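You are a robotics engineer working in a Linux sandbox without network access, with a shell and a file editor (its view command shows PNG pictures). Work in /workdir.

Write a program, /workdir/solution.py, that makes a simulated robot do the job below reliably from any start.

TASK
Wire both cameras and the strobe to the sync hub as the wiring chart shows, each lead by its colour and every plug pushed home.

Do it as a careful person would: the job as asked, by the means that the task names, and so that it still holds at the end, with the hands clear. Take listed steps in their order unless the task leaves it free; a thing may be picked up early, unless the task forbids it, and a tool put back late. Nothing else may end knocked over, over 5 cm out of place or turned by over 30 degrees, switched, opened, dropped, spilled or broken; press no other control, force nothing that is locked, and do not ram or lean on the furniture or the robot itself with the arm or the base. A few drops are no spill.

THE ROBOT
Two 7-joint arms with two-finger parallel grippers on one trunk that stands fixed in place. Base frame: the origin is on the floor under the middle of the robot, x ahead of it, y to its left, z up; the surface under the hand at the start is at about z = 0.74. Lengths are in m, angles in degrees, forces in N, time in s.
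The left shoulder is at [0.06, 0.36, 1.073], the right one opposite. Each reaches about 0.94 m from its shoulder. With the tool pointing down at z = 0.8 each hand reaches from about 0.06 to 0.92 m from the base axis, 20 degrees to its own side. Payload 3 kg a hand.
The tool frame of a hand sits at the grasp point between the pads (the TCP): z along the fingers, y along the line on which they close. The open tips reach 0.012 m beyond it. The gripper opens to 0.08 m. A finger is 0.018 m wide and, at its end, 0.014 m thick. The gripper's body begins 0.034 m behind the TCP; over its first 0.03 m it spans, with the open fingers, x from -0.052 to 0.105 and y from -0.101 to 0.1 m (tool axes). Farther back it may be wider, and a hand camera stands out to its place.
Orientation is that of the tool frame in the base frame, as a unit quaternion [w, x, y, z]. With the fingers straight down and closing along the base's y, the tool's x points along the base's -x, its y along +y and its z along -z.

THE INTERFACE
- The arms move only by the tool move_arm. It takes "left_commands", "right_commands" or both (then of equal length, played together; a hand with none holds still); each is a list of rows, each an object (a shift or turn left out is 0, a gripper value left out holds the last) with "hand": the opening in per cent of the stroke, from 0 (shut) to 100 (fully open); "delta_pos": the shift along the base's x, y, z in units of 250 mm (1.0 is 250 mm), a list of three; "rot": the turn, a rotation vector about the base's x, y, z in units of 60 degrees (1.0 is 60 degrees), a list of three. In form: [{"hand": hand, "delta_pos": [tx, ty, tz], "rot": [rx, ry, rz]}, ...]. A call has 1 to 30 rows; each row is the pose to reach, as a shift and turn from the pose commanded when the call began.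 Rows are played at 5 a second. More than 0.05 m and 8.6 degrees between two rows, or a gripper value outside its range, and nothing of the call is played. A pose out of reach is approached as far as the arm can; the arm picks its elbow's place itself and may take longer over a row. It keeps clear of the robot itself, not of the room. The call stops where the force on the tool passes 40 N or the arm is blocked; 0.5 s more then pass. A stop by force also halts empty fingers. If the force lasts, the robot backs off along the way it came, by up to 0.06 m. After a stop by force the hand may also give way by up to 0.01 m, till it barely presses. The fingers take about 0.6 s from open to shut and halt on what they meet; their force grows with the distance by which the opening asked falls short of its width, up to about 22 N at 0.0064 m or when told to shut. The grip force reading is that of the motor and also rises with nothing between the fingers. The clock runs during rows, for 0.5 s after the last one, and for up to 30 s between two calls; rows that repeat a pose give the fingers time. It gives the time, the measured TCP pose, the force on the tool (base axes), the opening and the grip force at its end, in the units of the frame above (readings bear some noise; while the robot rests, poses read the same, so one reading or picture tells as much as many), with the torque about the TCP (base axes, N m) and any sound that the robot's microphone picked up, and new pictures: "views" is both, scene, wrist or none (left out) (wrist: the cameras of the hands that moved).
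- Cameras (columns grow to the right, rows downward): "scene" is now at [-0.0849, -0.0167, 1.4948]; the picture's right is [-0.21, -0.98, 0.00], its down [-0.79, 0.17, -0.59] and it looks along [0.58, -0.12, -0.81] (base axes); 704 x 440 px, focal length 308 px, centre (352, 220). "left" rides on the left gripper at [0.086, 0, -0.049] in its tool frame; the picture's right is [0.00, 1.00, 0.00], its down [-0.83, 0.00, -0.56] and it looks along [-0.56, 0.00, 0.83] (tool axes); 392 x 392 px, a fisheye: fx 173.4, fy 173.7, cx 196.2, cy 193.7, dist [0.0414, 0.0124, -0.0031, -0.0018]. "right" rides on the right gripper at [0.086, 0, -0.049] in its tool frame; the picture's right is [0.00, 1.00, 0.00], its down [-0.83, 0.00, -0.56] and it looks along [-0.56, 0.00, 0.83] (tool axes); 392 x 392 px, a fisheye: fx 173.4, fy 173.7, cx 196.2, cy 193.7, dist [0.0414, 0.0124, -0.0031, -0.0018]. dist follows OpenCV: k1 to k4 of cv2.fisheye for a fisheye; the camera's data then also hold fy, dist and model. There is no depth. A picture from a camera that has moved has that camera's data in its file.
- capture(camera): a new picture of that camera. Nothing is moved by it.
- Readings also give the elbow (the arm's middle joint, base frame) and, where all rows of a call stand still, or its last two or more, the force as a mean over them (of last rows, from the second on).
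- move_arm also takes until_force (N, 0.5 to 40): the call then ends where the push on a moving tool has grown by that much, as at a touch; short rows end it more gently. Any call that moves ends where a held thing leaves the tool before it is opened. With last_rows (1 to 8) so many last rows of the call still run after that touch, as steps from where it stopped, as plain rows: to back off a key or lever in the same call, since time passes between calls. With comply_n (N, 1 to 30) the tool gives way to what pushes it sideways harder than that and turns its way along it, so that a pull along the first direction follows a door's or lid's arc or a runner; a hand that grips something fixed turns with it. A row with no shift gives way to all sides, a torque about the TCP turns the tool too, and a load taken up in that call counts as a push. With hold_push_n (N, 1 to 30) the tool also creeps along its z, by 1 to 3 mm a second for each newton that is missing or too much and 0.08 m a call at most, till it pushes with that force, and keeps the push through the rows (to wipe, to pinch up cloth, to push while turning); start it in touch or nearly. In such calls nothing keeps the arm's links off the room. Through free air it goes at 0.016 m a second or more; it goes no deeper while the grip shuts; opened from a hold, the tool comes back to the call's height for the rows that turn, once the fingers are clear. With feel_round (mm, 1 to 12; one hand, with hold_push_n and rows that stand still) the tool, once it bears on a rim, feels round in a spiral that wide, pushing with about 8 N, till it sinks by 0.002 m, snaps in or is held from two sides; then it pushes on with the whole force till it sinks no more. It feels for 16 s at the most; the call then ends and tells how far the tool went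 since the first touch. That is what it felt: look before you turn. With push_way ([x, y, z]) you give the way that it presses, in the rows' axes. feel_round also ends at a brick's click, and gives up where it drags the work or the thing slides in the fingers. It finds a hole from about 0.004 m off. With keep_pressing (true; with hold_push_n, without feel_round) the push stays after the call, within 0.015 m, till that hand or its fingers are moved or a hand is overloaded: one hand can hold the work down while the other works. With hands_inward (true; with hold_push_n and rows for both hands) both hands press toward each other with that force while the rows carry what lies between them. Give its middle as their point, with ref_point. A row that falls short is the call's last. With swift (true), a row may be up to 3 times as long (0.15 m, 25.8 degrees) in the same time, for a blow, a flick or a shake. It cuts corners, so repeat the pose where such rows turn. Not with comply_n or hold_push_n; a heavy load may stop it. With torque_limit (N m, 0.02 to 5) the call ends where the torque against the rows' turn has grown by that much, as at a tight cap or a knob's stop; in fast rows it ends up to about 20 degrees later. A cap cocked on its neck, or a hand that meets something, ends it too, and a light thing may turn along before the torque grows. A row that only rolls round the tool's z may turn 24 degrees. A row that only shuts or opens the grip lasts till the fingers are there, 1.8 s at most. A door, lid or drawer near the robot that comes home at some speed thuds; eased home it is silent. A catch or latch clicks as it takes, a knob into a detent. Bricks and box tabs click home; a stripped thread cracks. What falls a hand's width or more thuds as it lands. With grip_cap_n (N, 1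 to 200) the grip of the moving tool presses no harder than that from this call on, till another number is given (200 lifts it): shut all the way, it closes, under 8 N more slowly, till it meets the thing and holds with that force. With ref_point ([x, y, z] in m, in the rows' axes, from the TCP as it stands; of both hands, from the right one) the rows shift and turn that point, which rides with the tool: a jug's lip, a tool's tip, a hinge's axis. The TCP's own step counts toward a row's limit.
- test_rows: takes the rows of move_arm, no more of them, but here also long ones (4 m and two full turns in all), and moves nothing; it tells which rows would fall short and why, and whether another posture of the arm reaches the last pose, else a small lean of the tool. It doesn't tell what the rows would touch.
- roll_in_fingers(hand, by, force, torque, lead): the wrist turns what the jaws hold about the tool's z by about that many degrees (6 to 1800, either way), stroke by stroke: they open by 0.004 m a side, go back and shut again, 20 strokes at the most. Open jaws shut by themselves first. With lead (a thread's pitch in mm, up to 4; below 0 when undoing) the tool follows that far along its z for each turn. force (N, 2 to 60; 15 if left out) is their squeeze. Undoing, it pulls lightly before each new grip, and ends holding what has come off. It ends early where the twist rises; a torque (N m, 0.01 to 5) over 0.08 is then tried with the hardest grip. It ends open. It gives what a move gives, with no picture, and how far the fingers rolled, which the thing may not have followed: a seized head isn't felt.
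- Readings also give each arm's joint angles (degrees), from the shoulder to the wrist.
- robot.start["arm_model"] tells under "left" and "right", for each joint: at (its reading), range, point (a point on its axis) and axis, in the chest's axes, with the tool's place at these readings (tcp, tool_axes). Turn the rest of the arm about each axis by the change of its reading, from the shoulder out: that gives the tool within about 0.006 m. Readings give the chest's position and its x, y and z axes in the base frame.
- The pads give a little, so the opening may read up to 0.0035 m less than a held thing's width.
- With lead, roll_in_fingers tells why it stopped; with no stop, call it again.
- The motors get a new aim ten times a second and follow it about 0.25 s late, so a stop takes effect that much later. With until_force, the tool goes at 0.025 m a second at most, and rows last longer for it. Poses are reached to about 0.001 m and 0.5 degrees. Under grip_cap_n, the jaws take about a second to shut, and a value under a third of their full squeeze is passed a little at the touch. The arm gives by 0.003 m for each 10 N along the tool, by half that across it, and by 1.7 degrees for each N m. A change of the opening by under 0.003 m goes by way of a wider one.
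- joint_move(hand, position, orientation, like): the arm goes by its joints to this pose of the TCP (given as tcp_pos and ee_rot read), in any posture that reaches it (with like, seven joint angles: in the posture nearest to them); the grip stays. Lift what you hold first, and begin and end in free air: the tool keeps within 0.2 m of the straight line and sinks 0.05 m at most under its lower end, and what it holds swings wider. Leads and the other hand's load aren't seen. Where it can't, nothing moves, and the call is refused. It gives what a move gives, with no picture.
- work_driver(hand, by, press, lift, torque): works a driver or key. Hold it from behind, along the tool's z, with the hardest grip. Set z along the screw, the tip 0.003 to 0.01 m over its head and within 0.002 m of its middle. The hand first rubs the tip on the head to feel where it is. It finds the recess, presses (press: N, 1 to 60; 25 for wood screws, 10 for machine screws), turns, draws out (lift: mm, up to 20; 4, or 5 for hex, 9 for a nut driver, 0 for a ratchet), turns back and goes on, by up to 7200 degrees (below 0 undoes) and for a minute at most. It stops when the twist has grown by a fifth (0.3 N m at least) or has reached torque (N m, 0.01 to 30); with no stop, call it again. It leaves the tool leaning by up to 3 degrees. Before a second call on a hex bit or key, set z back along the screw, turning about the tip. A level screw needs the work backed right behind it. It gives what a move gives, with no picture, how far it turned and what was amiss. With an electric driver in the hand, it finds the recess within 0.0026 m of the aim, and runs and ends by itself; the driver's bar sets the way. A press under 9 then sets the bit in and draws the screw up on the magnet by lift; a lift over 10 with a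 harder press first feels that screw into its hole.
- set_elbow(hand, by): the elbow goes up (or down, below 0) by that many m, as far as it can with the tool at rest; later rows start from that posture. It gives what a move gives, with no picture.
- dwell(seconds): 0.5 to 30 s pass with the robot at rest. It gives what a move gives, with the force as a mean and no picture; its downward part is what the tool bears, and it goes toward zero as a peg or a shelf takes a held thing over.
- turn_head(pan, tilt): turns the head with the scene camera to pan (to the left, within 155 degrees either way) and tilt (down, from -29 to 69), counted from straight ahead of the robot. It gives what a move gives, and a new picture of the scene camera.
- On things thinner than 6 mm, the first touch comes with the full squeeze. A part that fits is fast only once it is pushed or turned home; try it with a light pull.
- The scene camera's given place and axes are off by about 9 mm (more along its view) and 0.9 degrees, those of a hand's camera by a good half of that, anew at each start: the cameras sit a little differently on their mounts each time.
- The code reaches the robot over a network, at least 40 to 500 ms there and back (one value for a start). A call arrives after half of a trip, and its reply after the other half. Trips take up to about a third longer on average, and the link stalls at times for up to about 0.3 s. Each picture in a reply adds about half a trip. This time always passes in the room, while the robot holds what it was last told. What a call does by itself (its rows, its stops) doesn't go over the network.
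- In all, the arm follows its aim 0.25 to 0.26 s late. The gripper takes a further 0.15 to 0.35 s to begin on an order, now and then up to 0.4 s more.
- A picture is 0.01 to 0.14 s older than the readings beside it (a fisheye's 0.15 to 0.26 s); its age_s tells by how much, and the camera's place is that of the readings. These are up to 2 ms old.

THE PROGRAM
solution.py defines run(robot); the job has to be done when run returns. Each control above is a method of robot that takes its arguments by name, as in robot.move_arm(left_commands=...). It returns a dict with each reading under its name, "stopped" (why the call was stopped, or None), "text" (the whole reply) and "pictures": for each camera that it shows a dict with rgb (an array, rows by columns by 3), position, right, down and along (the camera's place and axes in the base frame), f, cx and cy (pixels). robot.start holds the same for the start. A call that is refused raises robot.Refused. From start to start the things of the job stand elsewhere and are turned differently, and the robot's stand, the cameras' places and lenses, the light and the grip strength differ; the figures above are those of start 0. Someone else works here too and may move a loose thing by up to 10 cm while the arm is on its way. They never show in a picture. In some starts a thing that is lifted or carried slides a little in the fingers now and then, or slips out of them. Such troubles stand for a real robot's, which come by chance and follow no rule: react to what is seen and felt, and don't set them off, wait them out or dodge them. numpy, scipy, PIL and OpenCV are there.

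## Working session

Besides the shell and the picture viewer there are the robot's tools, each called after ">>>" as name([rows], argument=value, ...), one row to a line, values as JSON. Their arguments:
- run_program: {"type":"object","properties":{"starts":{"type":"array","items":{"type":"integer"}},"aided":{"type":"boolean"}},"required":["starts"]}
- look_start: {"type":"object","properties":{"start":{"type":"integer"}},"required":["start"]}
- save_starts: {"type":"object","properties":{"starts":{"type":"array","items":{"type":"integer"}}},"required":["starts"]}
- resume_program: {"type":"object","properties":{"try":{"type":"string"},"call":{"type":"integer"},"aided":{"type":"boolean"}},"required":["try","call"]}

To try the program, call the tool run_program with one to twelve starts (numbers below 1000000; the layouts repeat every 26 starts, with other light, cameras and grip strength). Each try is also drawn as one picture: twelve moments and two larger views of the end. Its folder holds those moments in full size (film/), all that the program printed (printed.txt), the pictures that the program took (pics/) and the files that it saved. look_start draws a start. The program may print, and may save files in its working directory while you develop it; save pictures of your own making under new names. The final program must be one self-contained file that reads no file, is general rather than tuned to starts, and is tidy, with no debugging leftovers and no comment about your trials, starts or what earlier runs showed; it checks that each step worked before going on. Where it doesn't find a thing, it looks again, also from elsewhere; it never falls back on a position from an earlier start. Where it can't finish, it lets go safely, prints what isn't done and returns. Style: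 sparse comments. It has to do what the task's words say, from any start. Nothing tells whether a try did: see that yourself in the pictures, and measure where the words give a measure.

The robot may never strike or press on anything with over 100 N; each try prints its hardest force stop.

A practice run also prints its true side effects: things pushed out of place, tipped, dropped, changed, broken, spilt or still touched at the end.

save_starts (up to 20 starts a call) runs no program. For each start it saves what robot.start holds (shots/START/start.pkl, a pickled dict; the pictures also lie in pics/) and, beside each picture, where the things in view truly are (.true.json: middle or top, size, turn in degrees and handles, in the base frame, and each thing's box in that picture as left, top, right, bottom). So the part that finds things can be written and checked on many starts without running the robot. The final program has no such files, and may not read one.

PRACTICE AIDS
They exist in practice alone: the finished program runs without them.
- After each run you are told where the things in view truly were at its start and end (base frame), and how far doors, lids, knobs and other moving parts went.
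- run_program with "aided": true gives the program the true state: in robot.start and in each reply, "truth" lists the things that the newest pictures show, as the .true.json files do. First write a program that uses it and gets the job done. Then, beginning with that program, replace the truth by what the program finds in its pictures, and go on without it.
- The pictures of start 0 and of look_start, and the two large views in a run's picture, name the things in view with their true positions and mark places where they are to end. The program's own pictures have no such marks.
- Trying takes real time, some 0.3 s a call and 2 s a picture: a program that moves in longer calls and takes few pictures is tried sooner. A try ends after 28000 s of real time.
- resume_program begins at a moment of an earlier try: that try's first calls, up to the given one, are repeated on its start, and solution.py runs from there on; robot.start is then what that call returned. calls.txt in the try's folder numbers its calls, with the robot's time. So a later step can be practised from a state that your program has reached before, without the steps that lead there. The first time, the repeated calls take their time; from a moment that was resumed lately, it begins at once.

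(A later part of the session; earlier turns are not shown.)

```bash
cd /workdir && wc -l src/*.py && cat src/a_base.py src/b_rig.py
```

```text
  140 src/a_base.py
  111 src/b_rig.py
  295 src/c_leads.py
  197 src/d_arms.py
   79 src/e_hand.py
  455 src/f_job.py
 1277 total
"""Wire two cameras and a strobe to the sync hub.

All planning is done in the rig frame: origin on the bench below the hub's LAMP socket,
x into the devices' common face, y to the left, z up. A plug's heading is the direction
of its tip about z, so 0 degrees points into a socket.
"""
from collections import namedtuple
from functools import lru_cache
from itertools import product

import cv2
import numpy as np
from scipy import ndimage, sparse
from scipy.optimize import least_squares, minimize
from scipy.spatial.distance import cdist
from scipy.spatial.transform import Rotation

SIDES = {"left": 1, "right": -1}
X, Y, Z = np.eye(3)

STROKE = 0.08
FINGER_PLAY = 0.007
LOOKOUTS = {"left": 0.13, "right": -0.23}

BENCH_HEIGHT = 0.74
BENCH_EDGE = -0.297
SOCKET_HEIGHT = 0.04
DEVICE_HEIGHT = 0.085
DEVICE_DEPTH = 0.062
DEVICES = [(0.172, 0.258), (-0.116, 0.116), (-0.224, -0.166), (-0.358, -0.272)]

# The y of the two sockets that a lead joins, the left one first.
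LINKS = {"data A": (0.237, 0.09), "sync A": (0.193, 0.045), "lamp": (0.0, -0.195),
         "data B": (-0.045, -0.293), "sync B": (-0.09, -0.337)}

# A lead's hue (degrees) and saturation; its plug's width, height, opening when gripped and metal tip; its length.
Lead = namedtuple("Lead", "hue saturation width height grip tip length")
LEADS = {
    "red": Lead(1, 0.65, 0.016, 0.014, 0.0153, 0.012, 0.3),
    "blue": Lead(221, 0.7, 0.016, 0.014, 0.0153, 0.012, 0.355),
    "yellow": Lead(48, 0.68, 0.012, 0.012, 0.0107, 0.013, 0.29),
    "green": Lead(127, 0.48, 0.012, 0.012, 0.0107, 0.013, 0.36),
    "white": Lead(None, 0, 0.013, 0.013, 0.0116, 0.009, 0.33),
}
PLUG_BODY = 0.029
PLUG_RELIEF = 0.01
CABLE = 0.004

# Lettering on the faces: word, y, z, width, height (mm).
WORDS = [
    ("CAMERA", 221.4, 75.9, 60.2, 10.0), ("DATA", 236.8, 60.1, 27.7, 7.9), ("SYNC", 193.0, 60.2, 28.6, 7.9),
    ("SYNC", 17.3, 76.0, 38.0, 10.1), ("HUB", -21.1, 76.0, 28.5, 10.0), ("DATA", 94.4, 60.3, 25.3, 7.2),
    ("SYNC", 49.6, 60.3, 25.4, 7.0), ("LAMP", -0.6, 60.3, 30.1, 8.0), ("DATA", -40.5, 60.3, 25.3, 7.2),
    ("SYNC", -85.3, 60.3, 25.4, 7.0), ("STROBE", -195.1, 76.2, 48.8, 8.3), ("POWER", -194.9, 60.3, 34.7, 6.9),
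    ("CAMERA", -308.4, 75.9, 60.0, 10.0), ("DATA", -293.1, 60.1, 27.7, 7.9), ("SYNC", -336.9, 60.2, 28.6, 7.9),
]


class Trouble(Exception):
    """A step did not work out."""


class Unfeasible(Exception):
    """A step cannot be planned; nothing has moved."""


def turn(axis, degrees):
    return Rotation.from_rotvec(np.radians(degrees) * np.asarray(axis, float)).as_matrix()


def wrap(degrees):
    return (degrees + 180) % 360 - 180


def bearing(vector):
    return np.degrees(np.arctan2(vector[1], vector[0]))


def direction(heading):
    return np.array([np.cos(np.radians(heading)), np.sin(np.radians(heading)), 0.0])


def grid(xs, ys, z=0.0):
    return np.dstack([*np.meshgrid(xs, ys, indexing="ij"), np.full((len(xs), len(ys)), z)])


def ramp(value, low, high):
    return np.clip((value - low) / (high - low), 0, 1)


def blur(image, sigma):
    return cv2.GaussianBlur(image.astype(np.float32), (0, 0), sigma)


class Frame:
    """The rig's place in the robot's base frame."""

    def __init__(self, x=0.0, y=0.0, z=0.0, yaw=0.0):
        self.values = np.array([x, y, z, yaw])
        self.origin = self.values[:3]
        self.axes = turn(Z, yaw)

    def point(self, base_point):
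        return (np.asarray(base_point) - self.origin) @ self.axes


class View:
    """A picture with its camera in a given frame; mount is the camera's shift (m) and turn (degrees)."""

    def __init__(self, picture, frame, mount=np.zeros(6)):
        self.picture = picture
        axes = np.column_stack([picture["right"], picture["down"], picture["along"]])
        axes = frame.axes.T @ Rotation.from_matrix(axes).as_matrix()
        self.position = frame.point(picture["position"]) + axes @ mount[:3]
        self.axes = axes @ Rotation.from_rotvec(np.radians(mount[3:])).as_matrix()

    def project(self, points):
        p = self.picture
        local = (np.asarray(points) - self.position) @ self.axes
        if "dist" in p:
            radius = np.hypot(local[..., 0], local[..., 1]) + 1e-12
            angle = np.arctan2(radius, local[..., 2])
            bent = np.minimum(angle, 1.3) ** 2
            scale = angle * np.polyval([*p["dist"][::-1], 1], bent) / radius
        else:
            scale = 1 / np.maximum(local[..., 2], 1e-6)
        return local[..., :2] * scale[..., None] * [p["f"], p.get("fy", p["f"])] + [p["cx"], p["cy"]]

    def sees(self, points):
        """Whether points lie in a hand camera's field, short of the fingers."""
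        sight = (points - self.position) @ self.axes
        return (sight[..., 2] > 0.48 * np.linalg.norm(sight, axis=-1)) & (sight[..., 1] < 0.29 * sight[..., 2])

    def sample(self, points, image=None):
        """The picture, or an image of its size, at a grid of points."""
        image = self.picture["rgb"] if image is None else image
        pixels = self.project(points).astype(np.float32)
        return cv2.remap(image.astype(np.float32), pixels[..., 0], pixels[..., 1], cv2.INTER_LINEAR)


# Finding the rig

def face_grid(y, z, half_width, half_height, step):
    """Points on the devices' face, as the robot sees them, centred on (y, z)."""
    columns, rows = round(half_width / step), round(half_height / step)
    across, down = np.meshgrid(np.arange(-columns, columns + 1), np.arange(-rows, rows + 1))
    return np.dstack([0 * across, y - across * step, z - down * step])


def draw_word(word, grid):
    text, y, z, width, height = word
    canvas = np.zeros((200, 800), np.uint8)
    cv2.putText(canvas, text, (50, 140), cv2.FONT_HERSHEY_SIMPLEX, 4, 255, 14, cv2.LINE_AA)
    left, top, w, h = cv2.boundingRect(canvas)
    columns = left + (w - 1) / 2 + (y - 1000 * grid[..., 1]) / width * w
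    rows = top + (h - 1) / 2 + (z - 1000 * grid[..., 2]) / height * h
    return cv2.remap(blur(canvas, 7), columns.astype(np.float32), rows.astype(np.float32), cv2.INTER_LINEAR)


def locate_rig(picture):
    """Search a wide view for the two teal cameras and the dark strobe. Gives the best frame and its match."""
    rgb = picture["rgb"].astype(np.float32) + 12
    level = np.log(rgb)
    view = View(picture, Frame(z=BENCH_HEIGHT))
    bench = np.dstack([*np.meshgrid(np.linspace(0.4, 0.65, 30), np.linspace(-0.3, 0.3, 60)), np.zeros((60, 30))])
    level -= np.median(view.sample(bench, level), axis=(0, 1))
    red, green, blue = level.transpose(2, 0, 1)
    teal = np.clip((np.minimum(green, blue) - red - 0.5 * np.abs(green - blue)) / 0.2, 0, 1)
    dark = np.clip(-level.mean(axis=2) / 0.7, 0, 1)
    maps = blur(np.dstack([teal, dark]), 1)

    def outline(low, high, out):
        """Points just inside (out < 0) or outside a box's outline as seen from the front and above."""
        ys = np.linspace(low + 0.012, high - 0.012, 5)
        ends = [[0, y, z] for y in (low - out, high + out) for z in (0.012, 0.03)] if out < 0 else []
        ends += [[0, y, 0.004] for y in (low - out, high + out)] if out > 0 else []
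        return ends + [[0, y, -out] for y in ys] + [[DEVICE_DEPTH + out, y, DEVICE_HEIGHT] for y in ys[[0, -1]]]

    parts = [(DEVICES[0], 0, 1), (DEVICES[3], 0, 1), (DEVICES[2], 1, 0.5)]
    probes = [(np.array(outline(*box, out)), channel, weight * -np.sign(out))
              for box, channel, weight in parts for out in (-0.008, 0.01)]

    def search(xs, ys, yaws):
        origins = np.stack([*np.meshgrid(xs, ys), np.zeros((len(ys), len(xs)))], -1).reshape(-1, 1, 3)
        scores = np.array([sum(weight * view.sample(origins + points @ turn(Z, yaw).T, maps)[..., channel].mean(axis=1)
                               for points, channel, weight in probes) for yaw in yaws])
        best_yaw, best_origin = np.unravel_index(scores.argmax(), scores.shape)
        return *origins[best_origin, 0, :2], yaws[best_yaw], scores.max() / 2.5

    x, y, yaw, _ = search(np.arange(0.38, 0.88, 0.008), np.arange(-0.4, 0.45, 0.008), np.arange(-15, 16, 2.5))
    near = np.linspace(-1, 1, 13)
    x, y, yaw, match = search(x + 0.012 * near, y + 0.012 * near, yaw + 3 * near)
    return Frame(x, y, BENCH_HEIGHT, yaw), match


def find_word(view, word, margin):
    """The pixel at which a word's middle shows, or None."""
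    _, y, z, width, height = word
    middle = np.array([0, y, z]) / 1000
    sight = middle - view.position
    if sight[0] <= 0 or sight @ sight / sight[0] > 0.36:
        return None
    step, half_width, half_height = 0.0005, width / 2000 + 0.001, height / 2000 + 0.0025
    pattern = draw_word(word, face_grid(*middle[1:], half_width, half_height, step))
    seen = view.sample(face_grid(*middle[1:], half_width + margin, half_height + margin, step)).mean(axis=2)
    match = cv2.matchTemplate(seen, pattern, cv2.TM_CCOEFF_NORMED)
    row, column = np.unravel_index(match.argmax(), match.shape)
    if match.max() < 0.7 or row in (0, match.shape[0] - 1) or column in (0, match.shape[1] - 1):
        return None

    def peak(line, at):
        a, b, c = line[at - 1:at + 2]
        return (at - (len(line) - 1) / 2 + (a - c) / (2 * (a + c - 2 * b) - 1e-9)) * step

    return view.project(middle - [0, peak(match[row], column), peak(match[:, column], row)])


def calibrate(pictures, frame):
    """Fit the rig's frame and both hand cameras' mounts to the lettering in (side, picture) pairs."""
    def unpack(values):
        return Frame(*values[:4]), {"left": values[4:10], "right": values[10:]}

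    def misses(values):
        frame, mounts = unpack(values)
        pixels = [(View(picture, frame, mounts[side]).project(places) - seen).ravel()
                  for side, picture, places, seen in found]
        return np.concatenate([*pixels, (values - start) / spread * 0.2])

    def read_words(frame, mounts, margin, pictures):
        found = []
        for side, picture in pictures:
            view = View(picture, frame, mounts[side])
            hits = [(word, find_word(view, word, margin)) for word in WORDS]
            hits = [([0, word[1] / 1000, word[2] / 1000], pixel) for word, pixel in hits if pixel is not None]
            if hits:
                found.append((side, picture, *map(np.array, zip(*hits))))
        return found

    def count(found, sides=SIDES):
        return sum(len(places) for side, _, places, _ in found if side in sides)

    guesses = [np.concatenate([frame.values + [shift, 0, 0, 0], np.zeros(12)]) for shift in (0, -0.012, 0.012)]
    start = values = max(guesses, key=lambda guess: count(read_words(*unpack(guess), 0.022, pictures[::3])))
    spread = np.array([0.05, 0.05, 0.001, 5] + 2 * [0.005, 0.005, 0.005, 0.6, 0.6, 0.6])
    for margin, slack in ((0.022, 1.5), (0.008, 0.5), (0.002, 0.25)):
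        found = read_words(*unpack(values), margin, pictures)
        fit = least_squares(misses, values, x_scale=spread, loss="cauchy", f_scale=slack)
        values = fit.x
    if min(count(found, [side]) for side in SIDES) < 12 or np.median(np.abs(fit.fun)) > 0.5:
        raise Trouble("the devices' lettering is not seen well enough")
    return unpack(values)
```

```bash
cd /workdir && cat src/c_leads.py
```

```text
# Seeing the leads

class Plug(namedtuple("Plug", "colour point heading pitch score", defaults=(0.0, 1.0))):
    """point is the middle of the plug's body; pitch is positive with the tip up."""

    @property
    def axes(self):
        return turn(Z, self.heading) @ turn(Y, -self.pitch)


def support(points):
    """The height of the bench or device under points."""
    x, y = points[..., 0], points[..., 1]
    in_row = (x > -0.002) & (x < DEVICE_DEPTH)
    return DEVICE_HEIGHT * in_row * sum((y > start - 0.003) & (y < end + 0.003) for start, end in DEVICES)


def colour_shares(rgb, grey):
    """How much of each lead's colour the pixels hold, given the picture's neutral colour; white is left at 0."""
    level = rgb / grey
    chroma = level / (level.mean(axis=-1, keepdims=True) + 0.02)
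    u, v = chroma @ [2, -1, -1] / 6 ** 0.5, chroma @ [0, 1, -1] / 2 ** 0.5
    hue, saturation = np.degrees(np.arctan2(v, u)), np.hypot(u, v)
    lit = ramp(level.mean(axis=-1), 0.15, 0.3)
    shares = [0 * lit if lead.hue is None else
              ramp(saturation / lead.saturation, 0.15, 0.85) * ramp(np.abs(wrap(hue - lead.hue)), 20, 10) * lit
              for lead in LEADS.values()]
    return np.stack(shares, axis=-1), saturation


class Sighting:
    """A hand camera's view with the share of each lead's colour in its pixels."""

    def __init__(self, view, tapes=()):
        self.view = view
        rgb = blur(view.picture["rgb"], 0.5)
        bench = grid(np.arange(BENCH_EDGE + 0.01, -0.02, 0.005), np.arange(-0.42, 0.32, 0.005))
        near = view.sees(bench) & (np.linalg.norm(bench - view.position, axis=2) < 0.35)
        if near.sum() < 50:
            raise Trouble("the bench is not in view")
        grey = np.median(view.sample(bench)[near], axis=0)
        self.shares, saturation = colour_shares(rgb, grey)
        self.light = light = (rgb / grey).mean(axis=2)
        around = cv2.medianBlur(np.uint8(np.clip(100 * np.where(light < 0.4, 0.8, light), 0, 255)), 51) / 100
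        self.shares[..., list(LEADS).index("white")] = ramp(light / around, 1.08, 1.38) * ramp(saturation, 0.2, 0.1)
        taped = np.zeros(light.shape, np.uint8)
        for y in tapes:
            along = np.linspace(BENCH_EDGE, 0.2, 50)
            border = [[x, y - 0.0085, 0] for x in along] + [[x, y + 0.0085, 0] for x in along[::-1]]
            cv2.fillPoly(taped, [np.int32(8 * view.project(border))], 1, shift=3)
        self.taped = taped > 0

    def evidence(self, colour):
        """Above 0 where a plug of this colour shows, about 0 where it could be hidden, else below."""
        own = self.shares[..., list(LEADS).index(colour)]
        evidence = own - 0.5 + 0.4 * np.minimum(self.shares.sum(axis=2) - own, 1)
        return np.where(self.taped & (colour == "yellow"), 0, evidence)


@lru_cache(maxsize=None)
def plug_patterns(colour):
    """For every 10 degrees, 2 mm filters for a thick patch with a cable behind it and nothing ahead."""
    half = 500 * LEADS[colour].width
    zones = [(1.0, -14, 14, 2.5, half), (-0.5, -14, 14, half + 3, half + 8), (-0.4, 17, 29, 0, half),
             (-0.4, -34, -19, 5.5, 10), (0.35, -34, -16, 0, 2.5)]
    offsets = grid(*2 * [np.arange(-36.75, 37, 0.5)])
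    patterns = []
    for heading in range(0, 360, 10):
        along, across = offsets @ direction(heading), np.abs(offsets @ direction(heading + 90))
        masks = [(weight, (along > a) & (along < b) & (across > c) & (across < d)) for weight, a, b, c, d in zones]
        fine = sum(weight * mask / mask.sum() for weight, mask in masks)
        patterns.append(np.float32(fine.reshape(37, 4, 37, 4).sum(axis=(1, 3))))
    return patterns


class Map:
    """The leads' colours on a level millimetre grid, each point from the nearest sighting."""

    def __init__(self, sightings, low=(-0.34, -0.5), high=(0.03, 0.39), height=0.006):
        self.low, self.height = np.array(low[:2]), height
        self.points = grid(np.arange(low[0], high[0], 0.001), np.arange(low[1], high[1], 0.001), height)
        x, y, _ = self.points.transpose(2, 0, 1)
        shares, taped, nearest = np.zeros(x.shape + (len(LEADS),), np.float32), 0 * x, np.inf + x
        for sighting in sightings:
            view = sighting.view
            distance = np.where(view.sees(self.points), np.linalg.norm(self.points - view.position, axis=2), np.inf)
            better, nearest = distance < nearest, np.minimum(distance, nearest)
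            for index in range(len(LEADS)):
                shares[better, index] = view.sample(self.points, sighting.shares[..., index])[better]
            taped[better] = view.sample(self.points, sighting.taped)[better]
        shares[(support(self.points) > 0) != (height > DEVICE_HEIGHT)] = 0
        self.layers = dict(zip(LEADS, shares.transpose(2, 0, 1).copy()))
        self.layers["white"][x < BENCH_EDGE + 0.006] = 0
        if taped.any():
            beside = ndimage.distance_transform_edt(taped > 0, return_distances=False, return_indices=True)
            self.layers["yellow"] = self.layers["yellow"][tuple(beside)]

    def add_tips(self, plugs):
        """Draw the plugs' metal tips, which have no colour, on a layer of their own."""
        self.layers["tips"] = np.zeros(self.points.shape[:2], np.float32)
        for plug in plugs:
            lead = LEADS[plug.colour]
            ends = plug.point + np.outer([PLUG_BODY / 2 + 0.003, PLUG_BODY / 2 + lead.tip], direction(plug.heading))
            start, end = np.int32((ends[:, :2] - self.low) / 0.001)[:, ::-1].tolist()
            cv2.line(self.layers["tips"], start, end, 1, round(700 * lead.width))

    def read(self, points, colours):
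        """The share of any of these layers at points."""
        cells = np.moveaxis((np.asarray(points)[..., :2] - self.low) / 0.001, -1, 0)
        shares = [ndimage.map_coordinates(self.layers[colour], cells, order=1) for colour in colours]
        return np.minimum(sum(shares, 0 * cells[0]), 1)

    def tapes(self):
        """The y of yellow lines that cross the whole bench."""
        on_bench = (self.points[:, 0, 0] > BENCH_EDGE + 0.03) & (self.points[:, 0, 0] < 0)
        labels, count = ndimage.label(np.percentile(self.layers["yellow"][on_bench], 25, axis=0) > 0.5)
        return [self.points[0, labels == label, 1].mean() for label in range(1, count + 1)]

    def plugs(self, colour, least=0.75):
        """The plugs of a colour, the likeliest first."""
        layer, points = blur(self.layers[colour], 0.6)[::2, ::2], self.points[::2, ::2]
        scores = [cv2.filter2D(layer, -1, pattern, borderType=cv2.BORDER_CONSTANT) for pattern in plug_patterns(colour)]
        best, which = np.max(scores, axis=0), np.argmax(scores, axis=0)
        plugs = []
        while best.max() > least:
            cell = np.unravel_index(best.argmax(), best.shape)
            plugs.append(Plug(colour, points[cell], wrap(10.0 * which[cell]), score=best[cell]))
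            best[np.linalg.norm(points - points[cell], axis=2) < 0.035] = 0
        return plugs

    def trace(self, colour, ends):
        """A cable's course in 2 mm steps, from the first of its known ends (none, one or two) to the other end."""
        points, own = self.points[::2, ::2].reshape(-1, 3), blur(self.layers[colour], 1)[::2, ::2]
        shows = np.flatnonzero(own > 0.35)
        if len(shows) < 30:
            return np.zeros((0, 3))
        covered = np.minimum(blur(sum(self.layers[other] for other in LEADS), 2)[::2, ::2], 0.5)
        toll = 1 / (0.02 + own + 0.3 * covered).ravel()
        first, second, length = grid_edges(own.shape)
        graph = sparse.csr_array((length * (toll[first] + toll[second]) / 2, (first, second)), shape=2 * [own.size])

        def spread(source):
            tolls, previous = sparse.csgraph.dijkstra(graph, directed=False, indices=source, return_predecessors=True)
            return shows[np.argmax(tolls[shows] * (tolls[shows] < 600))], previous

        cells = [shows[np.linalg.norm(points[shows, :2] - end[:2], axis=1).argmin()] for end in ends]
        cells = cells or [spread(own.argmax())[0]]
        farthest, previous = spread(cells[0])
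        course = [cells[1] if len(cells) > 1 else farthest]
        while course[-1] != cells[0]:
            course.append(previous[course[-1]])
        return ndimage.gaussian_filter1d(points[course[::-1]], 2, axis=0, mode="nearest")

    def lies_under(self, courses, colour, other):
        """Whether a cable is the one that is lost to sight where it meets another."""
        if min(len(courses[colour]), len(courses[other])) < 10:
            return False
        gaps = cdist(courses[colour], courses[other])
        shares = [self.read(courses[name], [name]) for name in (colour, other)]
        shares = [share / (np.median(share) + 0.01) for share in shares]
        meetings, count = ndimage.label(gaps < 0.006)
        for rows, columns in ndimage.find_objects(meetings, count):
            if shares[0][rows].min() < min(shares[1][columns].min() - 0.1, 0.45):
                return True
        return False


@lru_cache(maxsize=None)
def grid_edges(shape):
    """The pairs of neighbouring cells in a grid and their distances."""
    cells = np.arange(np.prod(shape)).reshape(shape)
    pairs = [(cells[:, :-1], cells[:, 1:], 1), (cells[:-1], cells[1:], 1),
             (cells[:-1, :-1], cells[1:, 1:], 2 ** 0.5), (cells[:-1, 1:], cells[1:, :-1], 2 ** 0.5)]
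    edges = [(a.ravel(), b.ravel(), np.full(a.size, length)) for a, b, length in pairs]
    return [np.concatenate(column) for column in zip(*edges)]


def plug_outline(plug):
    """Corners of the plug's body and of its strain relief."""
    lead = LEADS[plug.colour]
    circle = np.array([direction(angle)[:2] for angle in range(0, 360, 30)])
    section = circle if lead.width == lead.height else np.array(list(product((-1, 1), repeat=2)))
    parts = [(section * [lead.width, lead.height] / 2, PLUG_BODY / 2), (circle * 0.0035, -PLUG_BODY / 2 - PLUG_RELIEF)]
    return [plug.point + np.array([[x, *corner] for x in (-PLUG_BODY / 2, end) for corner in ring]) @ plug.axes.T
            for ring, end in parts]


def fit_plug(guess, sightings):
    """Fit a plug's outline to several sightings. Its score is how well the outline is filled."""
    zoom, size = 3, 45
    crops = []
    for sighting in sightings:
        middle = sighting.view.project(guess.point)
        crop = cv2.getRectSubPix(np.float32(sighting.evidence(guess.colour)), (2 * size + 1, 2 * size + 1), tuple(middle))
        crops.append((sighting.view, middle - size - 0.5, cv2.resize(crop, None, fx=zoom, fy=zoom)))

    def posed(change):
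        return guess._replace(point=guess.point + change[:3] / 1000, heading=guess.heading + 2 * change[3],
                              pitch=guess.pitch + 2 * change[4])

    def filling(plug):
        parts, means = plug_outline(plug), []
        for view, corner, crop in crops:
            mask = np.zeros(crop.shape, np.uint8)
            for part in parts:
                hull = cv2.convexHull(np.int32(16 * (zoom * (view.project(part) - corner) - 0.5)))
                cv2.fillConvexPoly(mask, hull, 255, shift=4)
            means.append(cv2.mean(crop, mask)[0] * cv2.countNonZero(mask))
        return sum(means)

    def cost(change):
        plug = posed(change)
        gap = 1000 * (plug_outline(plug)[0][:, 2].min() - floor)
        return -filling(plug) / area + 0.01 * min(gap, 0) ** 2 + 0.001 * min(abs(gap), 3) + 0.0003 * abs(plug.pitch)

    area = sum(zoom ** 2 * cv2.contourArea(cv2.convexHull(np.float32(view.project(part))))
               for view, _, _ in crops for part in plug_outline(guess))
    floor, change = support(guess.point) * (guess.point[2] > DEVICE_HEIGHT), np.zeros(5)
    for stride in (3, 1.5):
        simplex = change + np.vstack([np.zeros(5), stride * np.eye(5)])
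        change = minimize(cost, change, method="Nelder-Mead",
                          options={"initial_simplex": simplex, "xatol": 0.1, "fatol": 0.001}).x
    return posed(change)._replace(score=0.5 + filling(posed(change)) / area)


def sight_plug(expected, sightings, radius=0.05):
    """Find a plug again in close views from two sides and measure its pose."""
    crossing, target, headings = np.zeros((3, 3)), np.zeros(3), []
    for sighting in sightings:
        reach = radius + 0.04
        nearby = Map([sighting], expected.point - reach, expected.point + reach, expected.point[2])
        found = [plug for plug in nearby.plugs(expected.colour, 0.6)
                 if np.linalg.norm(plug.point - expected.point) < radius]
        if not found:
            raise Trouble(f"the {expected.colour} plug is not where it seemed to be")
        ray = found[0].point - sighting.view.position
        across = np.eye(3) - np.outer(ray, ray) / (ray @ ray)
        crossing, target = crossing + across, target + across @ found[0].point
        headings.append((found[0].score, found[0].heading))
    point = np.linalg.solve(crossing, target)
    point[2] = max(point[2], LEADS[expected.colour].height / 2)
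    plug = fit_plug(Plug(expected.colour, point, max(headings)[1]), sightings)
    if plug.score < 0.65:
        raise Trouble(f"the {expected.colour} plug is not clearly seen")
    return plug


def socket_plug(colour, y):
    return Plug(colour, np.array([-PLUG_BODY / 2, y, SOCKET_HEIGHT]), 0.0)


def nearest_sighting(point, sightings):
    return min(sightings, key=lambda sighting: np.linalg.norm(sighting.view.position - point))


def shows_in_socket(colour, y, sightings):
    """Whether a plug of this colour is seen in the socket at y."""
    def strip(image, offset):
        points = grid(np.linspace(-0.026, -0.006, 8), y + offset + np.linspace(-0.003, 0.003, 3), SOCKET_HEIGHT + 0.003)
        return sighting.view.sample(points, image).mean()

    sighting = nearest_sighting(socket_plug(colour, y).point, sightings)
    if colour == "white":
        return strip(sighting.light, 0) > 1.5 * max(strip(sighting.light, offset) for offset in (-0.016, 0.016))
    return strip(sighting.shares[..., list(LEADS).index(colour)], 0) > 0.25


def lines_up(point, other, sightings):
    """Whether two points show at about the same place."""
    view = nearest_sighting(point, sightings).view
    return np.linalg.norm(view.project(point) - view.project(other)) < 12


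def read_chart(picture, frame):
    """Each lead's sockets. The chart behind the devices draws them in their order, camera A on the left."""
    view = View(picture, frame)
    grey = np.median(view.sample(grid(np.linspace(-0.28, -0.02, 30), np.linspace(-0.4, 0.3, 60))), axis=(0, 1))
    board = face_grid(0, 0.13, 0.42, 0.11, 0.001) + 0.22 * X
    rgb = view.sample(board)
    paper = ndimage.grey_closing((rgb / grey).mean(axis=2), size=21) > 1.15
    level = rgb / grey
    shares, _ = colour_shares(level ** 2 / (level.mean(axis=2, keepdims=True) + 1e-6), 1)
    places = {}
    for index, colour in enumerate(LEADS):
        ink = paper & (shares[..., index] > 0.3)
        places[colour] = np.median(board[ink][:, 1]) if ink.sum() > 100 else None
    sockets = {"white": LINKS["lamp"]}
    for kind, pair in (("data", ["red", "blue"]), ("sync", ["yellow", "green"])):
        if any(places[colour] is None for colour in pair):
            raise Trouble("the wiring chart cannot be read")
        right, left = sorted(pair, key=places.get)
        sockets.update({left: LINKS[f"{kind} A"], right: LINKS[f"{kind} B"]})
    return sockets
```

```bash
cd /workdir && cat src/d_arms.py src/e_hand.py
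```

```text
# Moving the arms

Pose = namedtuple("Pose", "point axes")


def hand_pose(point, yaw, tilt=0.0):
    """Fingers down and leaning toward yaw by tilt, the hand's camera on the side away from yaw."""
    return Pose(np.array(point, float), turn(Z, yaw) @ turn(Y, -tilt) @ np.diag([-1.0, 1.0, -1.0]))


def shifted(pose, by):
    return Pose(pose.point + by, pose.axes)


def turn_between(start, end):
    return Rotation.from_matrix(end @ start.T).as_rotvec()


def interpolate(start, poses, step, angle):
    """Poses from start through the given ones, at most step (m) and angle (degrees) apart."""
    path = []
    for end in poses:
        shift, spin = end.point - start.point, turn_between(start.axes, end.axes)
        count = int(max(np.linalg.norm(shift) / step, np.degrees(np.linalg.norm(spin)) / angle)) + 1
        for share in np.arange(1, count + 1) / count:
            path.append(Pose(start.point + share * shift, Rotation.from_rotvec(share * spin).as_matrix() @ start.axes))
        start = end
    return path


class Linkage:
    """One arm's kinematics in the base frame."""

    def __init__(self, start, side):
        model = start["arm_model"][side]
        chest, origin = np.array(start["chest axes"]).T, np.array(start["chest position"])
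        self.zero = np.array(model["at"])
        self.low, self.high = np.array(model["range"]).T
        self.points = np.array(model["point"]) @ chest.T + origin
        self.axes = np.array(model["axis"]) @ chest.T
        self.axes /= np.linalg.norm(self.axes, axis=1, keepdims=True)
        self.tool = Pose(chest @ model["tcp"] + origin, chest @ np.array(model["tool_axes"]).T)

    def forward(self, joints):
        """The tool's pose, the Jacobian and a point on each joint."""
        turns = Rotation.from_rotvec(self.axes * np.radians(joints - self.zero)[:, None]).as_matrix()
        spin, shift, points, axes = np.eye(3), np.zeros(3), np.zeros((7, 3)), np.zeros((7, 3))
        for i in range(7):
            points[i], axes[i] = spin @ self.points[i] + shift, spin @ self.axes[i]
            spin = spin @ turns[i]
            shift = points[i] - spin @ self.points[i]
        tool = Pose(spin @ self.tool.point + shift, spin @ self.tool.axes)
        return tool, np.hstack([np.cross(axes, tool.point - points), axes]).T, points

    def solve(self, pose, joints, rounds=40, free=np.ones(7)):
        """Joint angles for a pose by the shortest steps of the free joints, or None."""
        for _ in range(rounds):
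            tool, jacobian, _ = self.forward(joints)
            error = np.concatenate([pose.point - tool.point, turn_between(tool.axes, pose.axes)])
            if np.linalg.norm(error) < 0.002:
                return joints
            jacobian = jacobian * free
            change = np.degrees(jacobian.T @ np.linalg.solve(jacobian @ jacobian.T + 1e-5 * np.eye(6), error))
            joints = joints + change * min(1, 20 / np.abs(change).max())
        return None

    def margin(self, joints):
        return min((joints - self.low).min(), (self.high - joints).min())

    def posture(self, pose, swivel=0.0):
        """An elbow-up posture for a pose with the third joint at swivel, or None."""
        reach = pose.point - self.points[0]
        swing = bearing(reach) * np.sign(self.axes[0, 2])
        joints = np.array([swing - 0.8 * swivel, 25, swivel, 120, 0, 35, 0])
        tool = self.forward(joints)[0]
        joints[6] += np.degrees(turn_between(tool.axes, pose.axes) @ self.forward(joints)[1][3:, 6])
        joints = self.solve(pose, joints, free=np.array([1, 1, 0, 1, 1, 1, 1]))
        if joints is not None:
            middle = (self.low[6] + self.high[6]) / 2
            joints[6] = middle + wrap(joints[6] - middle)
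        return joints

    def strain(self, joints, poses):
        """How awkward it is to go through poses from a posture; inf where it cannot be done."""
        strain = 0
        for pose in interpolate(poses[0], poses, 0.025, 6):
            after = self.solve(pose, joints, rounds=5)
            if after is None or self.margin(after) < 3 or after[3] < 38:
                return np.inf
            strain += np.sum(((after - joints) / 25) ** 2) + ramp(self.margin(after), 20, 3) + ramp(after[3], 55, 38)
            joints = after
        return strain


class Arm:
    """One arm with its hand and camera, commanded in the rig's frame."""

    def __init__(self, robot, side):
        self.robot, self.side, self.sign = robot, side, SIDES[side]
        self.linkage = Linkage(robot.start, side)
        self.reading = robot.start
        self.frame = Frame(z=BENCH_HEIGHT)
        self.mount = np.zeros(6)
        self.grip = min(self.opening, STROKE)

    @property
    def pose(self):
        w, *vector = self.reading[self.side + "_ee_rot"]
        axes = Rotation.from_quat([*vector, w]).as_matrix()
        return Pose(self.frame.point(self.reading[self.side + "_tcp_pos"]), self.frame.axes.T @ axes)

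    @property
    def opening(self):
        return self.reading[self.side + "_opening"]

    @property
    def force(self):
        return np.array(self.reading[self.side + "_force"]) @ self.frame.axes

    @property
    def joints(self):
        return np.array(self.reading[self.side + "_joint angles"])

    @property
    def heard_snap(self):
        return any(line.startswith("heard") and "snap" in line for line in self.reading["text"].splitlines())

    def in_base(self, pose):
        return Pose(self.frame.origin + self.frame.axes @ pose.point, self.frame.axes @ pose.axes)

    def rows(self, path):
        start = self.in_base(self.pose)
        return [{"hand": 100 * self.grip / STROKE,
                 "delta_pos": ((pose.point - start.point) / 0.25).tolist(),
                 "rot": (np.degrees(turn_between(start.axes, pose.axes)) / 60).tolist()}
                for pose in map(self.in_base, path)]

    def play(self, path, **options):
        self.reading = self.robot.move_arm(**{self.side + "_commands": self.rows(path)}, **options)
        return self.reading["stopped"]

    def move(self, *poses, grip=None, step=0.04, hold=0, **options):
        """Go through poses. With until_force, tells whether the hand met something on the way."""
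        self.grip = self.grip if grip is None else grip
        path = interpolate(self.pose, poses or [self.pose], step, 8)
        path += path[-1:] * hold
        for first in range(0, len(path), 30):
            stopped = self.play(path[first:first + 30], **options)
            if stopped and "until_force" in options:
                return True
            if stopped and poses:
                raise Trouble(f"the {self.side} arm was stopped: {stopped}")
        if poses and np.linalg.norm(self.pose.point - path[-1].point) > 0.008:
            raise Trouble(f"the {self.side} arm fell short")
        return False

    def press(self, rows, **options):
        """Push toward the devices. Tells whether a plug was heard to snap in."""
        self.play([self.pose] * rows, hold_push_n=15, push_way=self.frame.axes[:, 0].tolist(), **options)
        return self.heard_snap

    def jump(self, pose, joints=None):
        """Go to a pose in free air by the joints."""
        goal = self.in_base(pose)
        joints = self.linkage.posture(goal) if joints is None else joints
        if joints is None:
            raise Trouble(f"a pose is beyond the {self.side} arm's reach")
        *vector, w = Rotation.from_matrix(goal.axes).as_quat().tolist()
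        try:
            self.reading = self.robot.joint_move(
                hand=self.side, position=goal.point.tolist(), orientation=[w, *vector],
                like=np.clip(joints, self.linkage.low, self.linkage.high).tolist())
        except self.robot.Refused as refusal:
            raise Trouble(f"the {self.side} arm cannot get there: {refusal}") from None
        if self.reading["stopped"]:
            raise Trouble(f"the {self.side} arm was stopped: {self.reading['stopped']}")

    def plan(self, poses):
        """The least awkward posture at the first pose for going through all of them, and its strain."""
        poses = [self.in_base(pose) for pose in poses]
        choices = [(np.inf, None)]
        if min(self.sign * pose.point[1] for pose in poses) > -0.3:
            for swivel in (0, 25, -25, 50):
                joints = self.linkage.posture(poses[0], swivel)
                if joints is not None:
                    choices.append((self.linkage.strain(joints, poses) + abs(swivel) / 25, joints))
        return min(choices, key=lambda choice: choice[0])

    def look(self):
        return View(self.robot.capture(camera=self.side)["pictures"][self.side], self.frame, self.mount)

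    def park(self):
        point = self.frame.point([0.36, 0.54 * self.sign, BENCH_HEIGHT + 0.33])
        if np.linalg.norm(self.pose.point - point) > 0.02:
            self.jump(hand_pose(point, 0))


# Room for the hand

@lru_cache(maxsize=None)
def hand_outline(opening):
    """Points on the hand's bar, rear block and camera, and on its fingers, in tool axes."""
    bar = [[side * (0.016 + 0.25 * (back - 0.034) * (1 - abs(y) / 0.1)), y, -back]
           for side, y, back in product((-1, 1), np.linspace(-0.101, 0.101, 17), (0.034, 0.05, 0.065, 0.08))]
    block = list(product((-0.052, -0.035), (-0.017, 0, 0.017), (-0.048, -0.065, -0.08)))
    camera = list(product(np.linspace(0.03, 0.105, 6), (-0.016, 0.016), (-0.034, -0.06, -0.08)))
    fingers = [[x, side * (opening / 2 + y), z] for x, side, (y, z)
               in product((-0.009, 0.009), (-1, 1), ((0, 0.012), (0.014, 0.012), (0.025, -0.02)))]
    return np.array(bar + block + camera), np.array(fingers)


def clearance(pose, opening, filled):
    """The hand's distance from the devices, the plugs in the filled sockets and the things beside the rig."""
    body, fingers = (pose.point + points @ pose.axes.T for points in hand_outline(round(opening, 3)))
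    boxes = [(0, DEVICE_DEPTH, low, high, DEVICE_HEIGHT) for low, high in DEVICES]
    boxes += [(-PLUG_BODY - PLUG_RELIEF, 0, y - 0.008, y + 0.008, SOCKET_HEIGHT) for y in filled]
    boxes += [(-1, 1, 0.39, 1, 0.04), (-1, 1, -1, -0.5, 0.02), (0.135, 1, -1, 1, 0.3)]
    near, far, right, left, top = np.array(boxes).T
    x, y, z = np.vstack([body, fingers]).T[..., None]
    gaps = np.maximum.reduce([near - x, x - far, right - y, y - left, z - top])
    return min(gaps.min(), body[:, 2].min() - 0.014)


def finger_reach(tilt):
    """How far the fingertips' lowest edge lies below the TCP."""
    return 0.012 * np.cos(np.radians(tilt)) + 0.009 * abs(np.sin(np.radians(tilt)))


def patch(pose, along, across):
    """Points under the fingertips' middle, spread along the tool's x and y."""
    offsets = grid(along, across, 0.012).reshape(-1, 3)
    return pose.point + offsets @ pose.axes.T


def finger_prints(pose, opening, play=0.0):
    """Points that the fingertips cover at an opening, and on their way there from play wider."""
    across = opening / 2 + np.linspace(0.001, 0.015 + play / 2, 8)
    return patch(pose, np.linspace(-0.01, 0.01, 6), np.concatenate([across, -across]))


class Grasp(namedtuple("Grasp", "flipped lean offset")):
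    """How a hand sits on a plug.

    The hand's camera is over the tip if flipped, else over the cable. The fingers lean toward
    the tip by lean, and offset leads from the plug's middle to the TCP in the plug's axes.
    """

    def pose(self, plug):
        tilt = self.lean + plug.pitch
        return hand_pose(plug.point + plug.axes @ self.offset, plug.heading + 180 * self.flipped,
                         -tilt if self.flipped else tilt)


def grasps(plug, filled, along=-0.004):
    """The ways in which the hand can take a plug where it lies."""
    lead, found = LEADS[plug.colour], []
    for flipped in (False, True):
        for lean in (6, 13, 2):
            above = finger_reach(lean + plug.pitch) + 0.002 - lead.height / 2
            grasp = Grasp(flipped, lean, np.array([along, 0, above]))
            if clearance(grasp.pose(plug), lead.width + FINGER_PLAY, filled) > 0.003:
                found.append(grasp)
                break
    return found


def close_views(pose):
    """Two hand poses whose camera looks down at a pose's TCP from either side."""
    yaw = bearing(-pose.axes[:, 0])
    middle = pose.point + 0.075 * direction(yaw)
    middle[2] = max(pose.point[2] + 0.07, 0.105)
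    poses = [hand_pose(middle + side * direction(yaw + 90), yaw) for side in (-0.035, 0.035)]
    excess = max(0, max(pose.point[0] for pose in poses) - 0.02)
    return [shifted(pose, -excess * X) for pose in poses]
```

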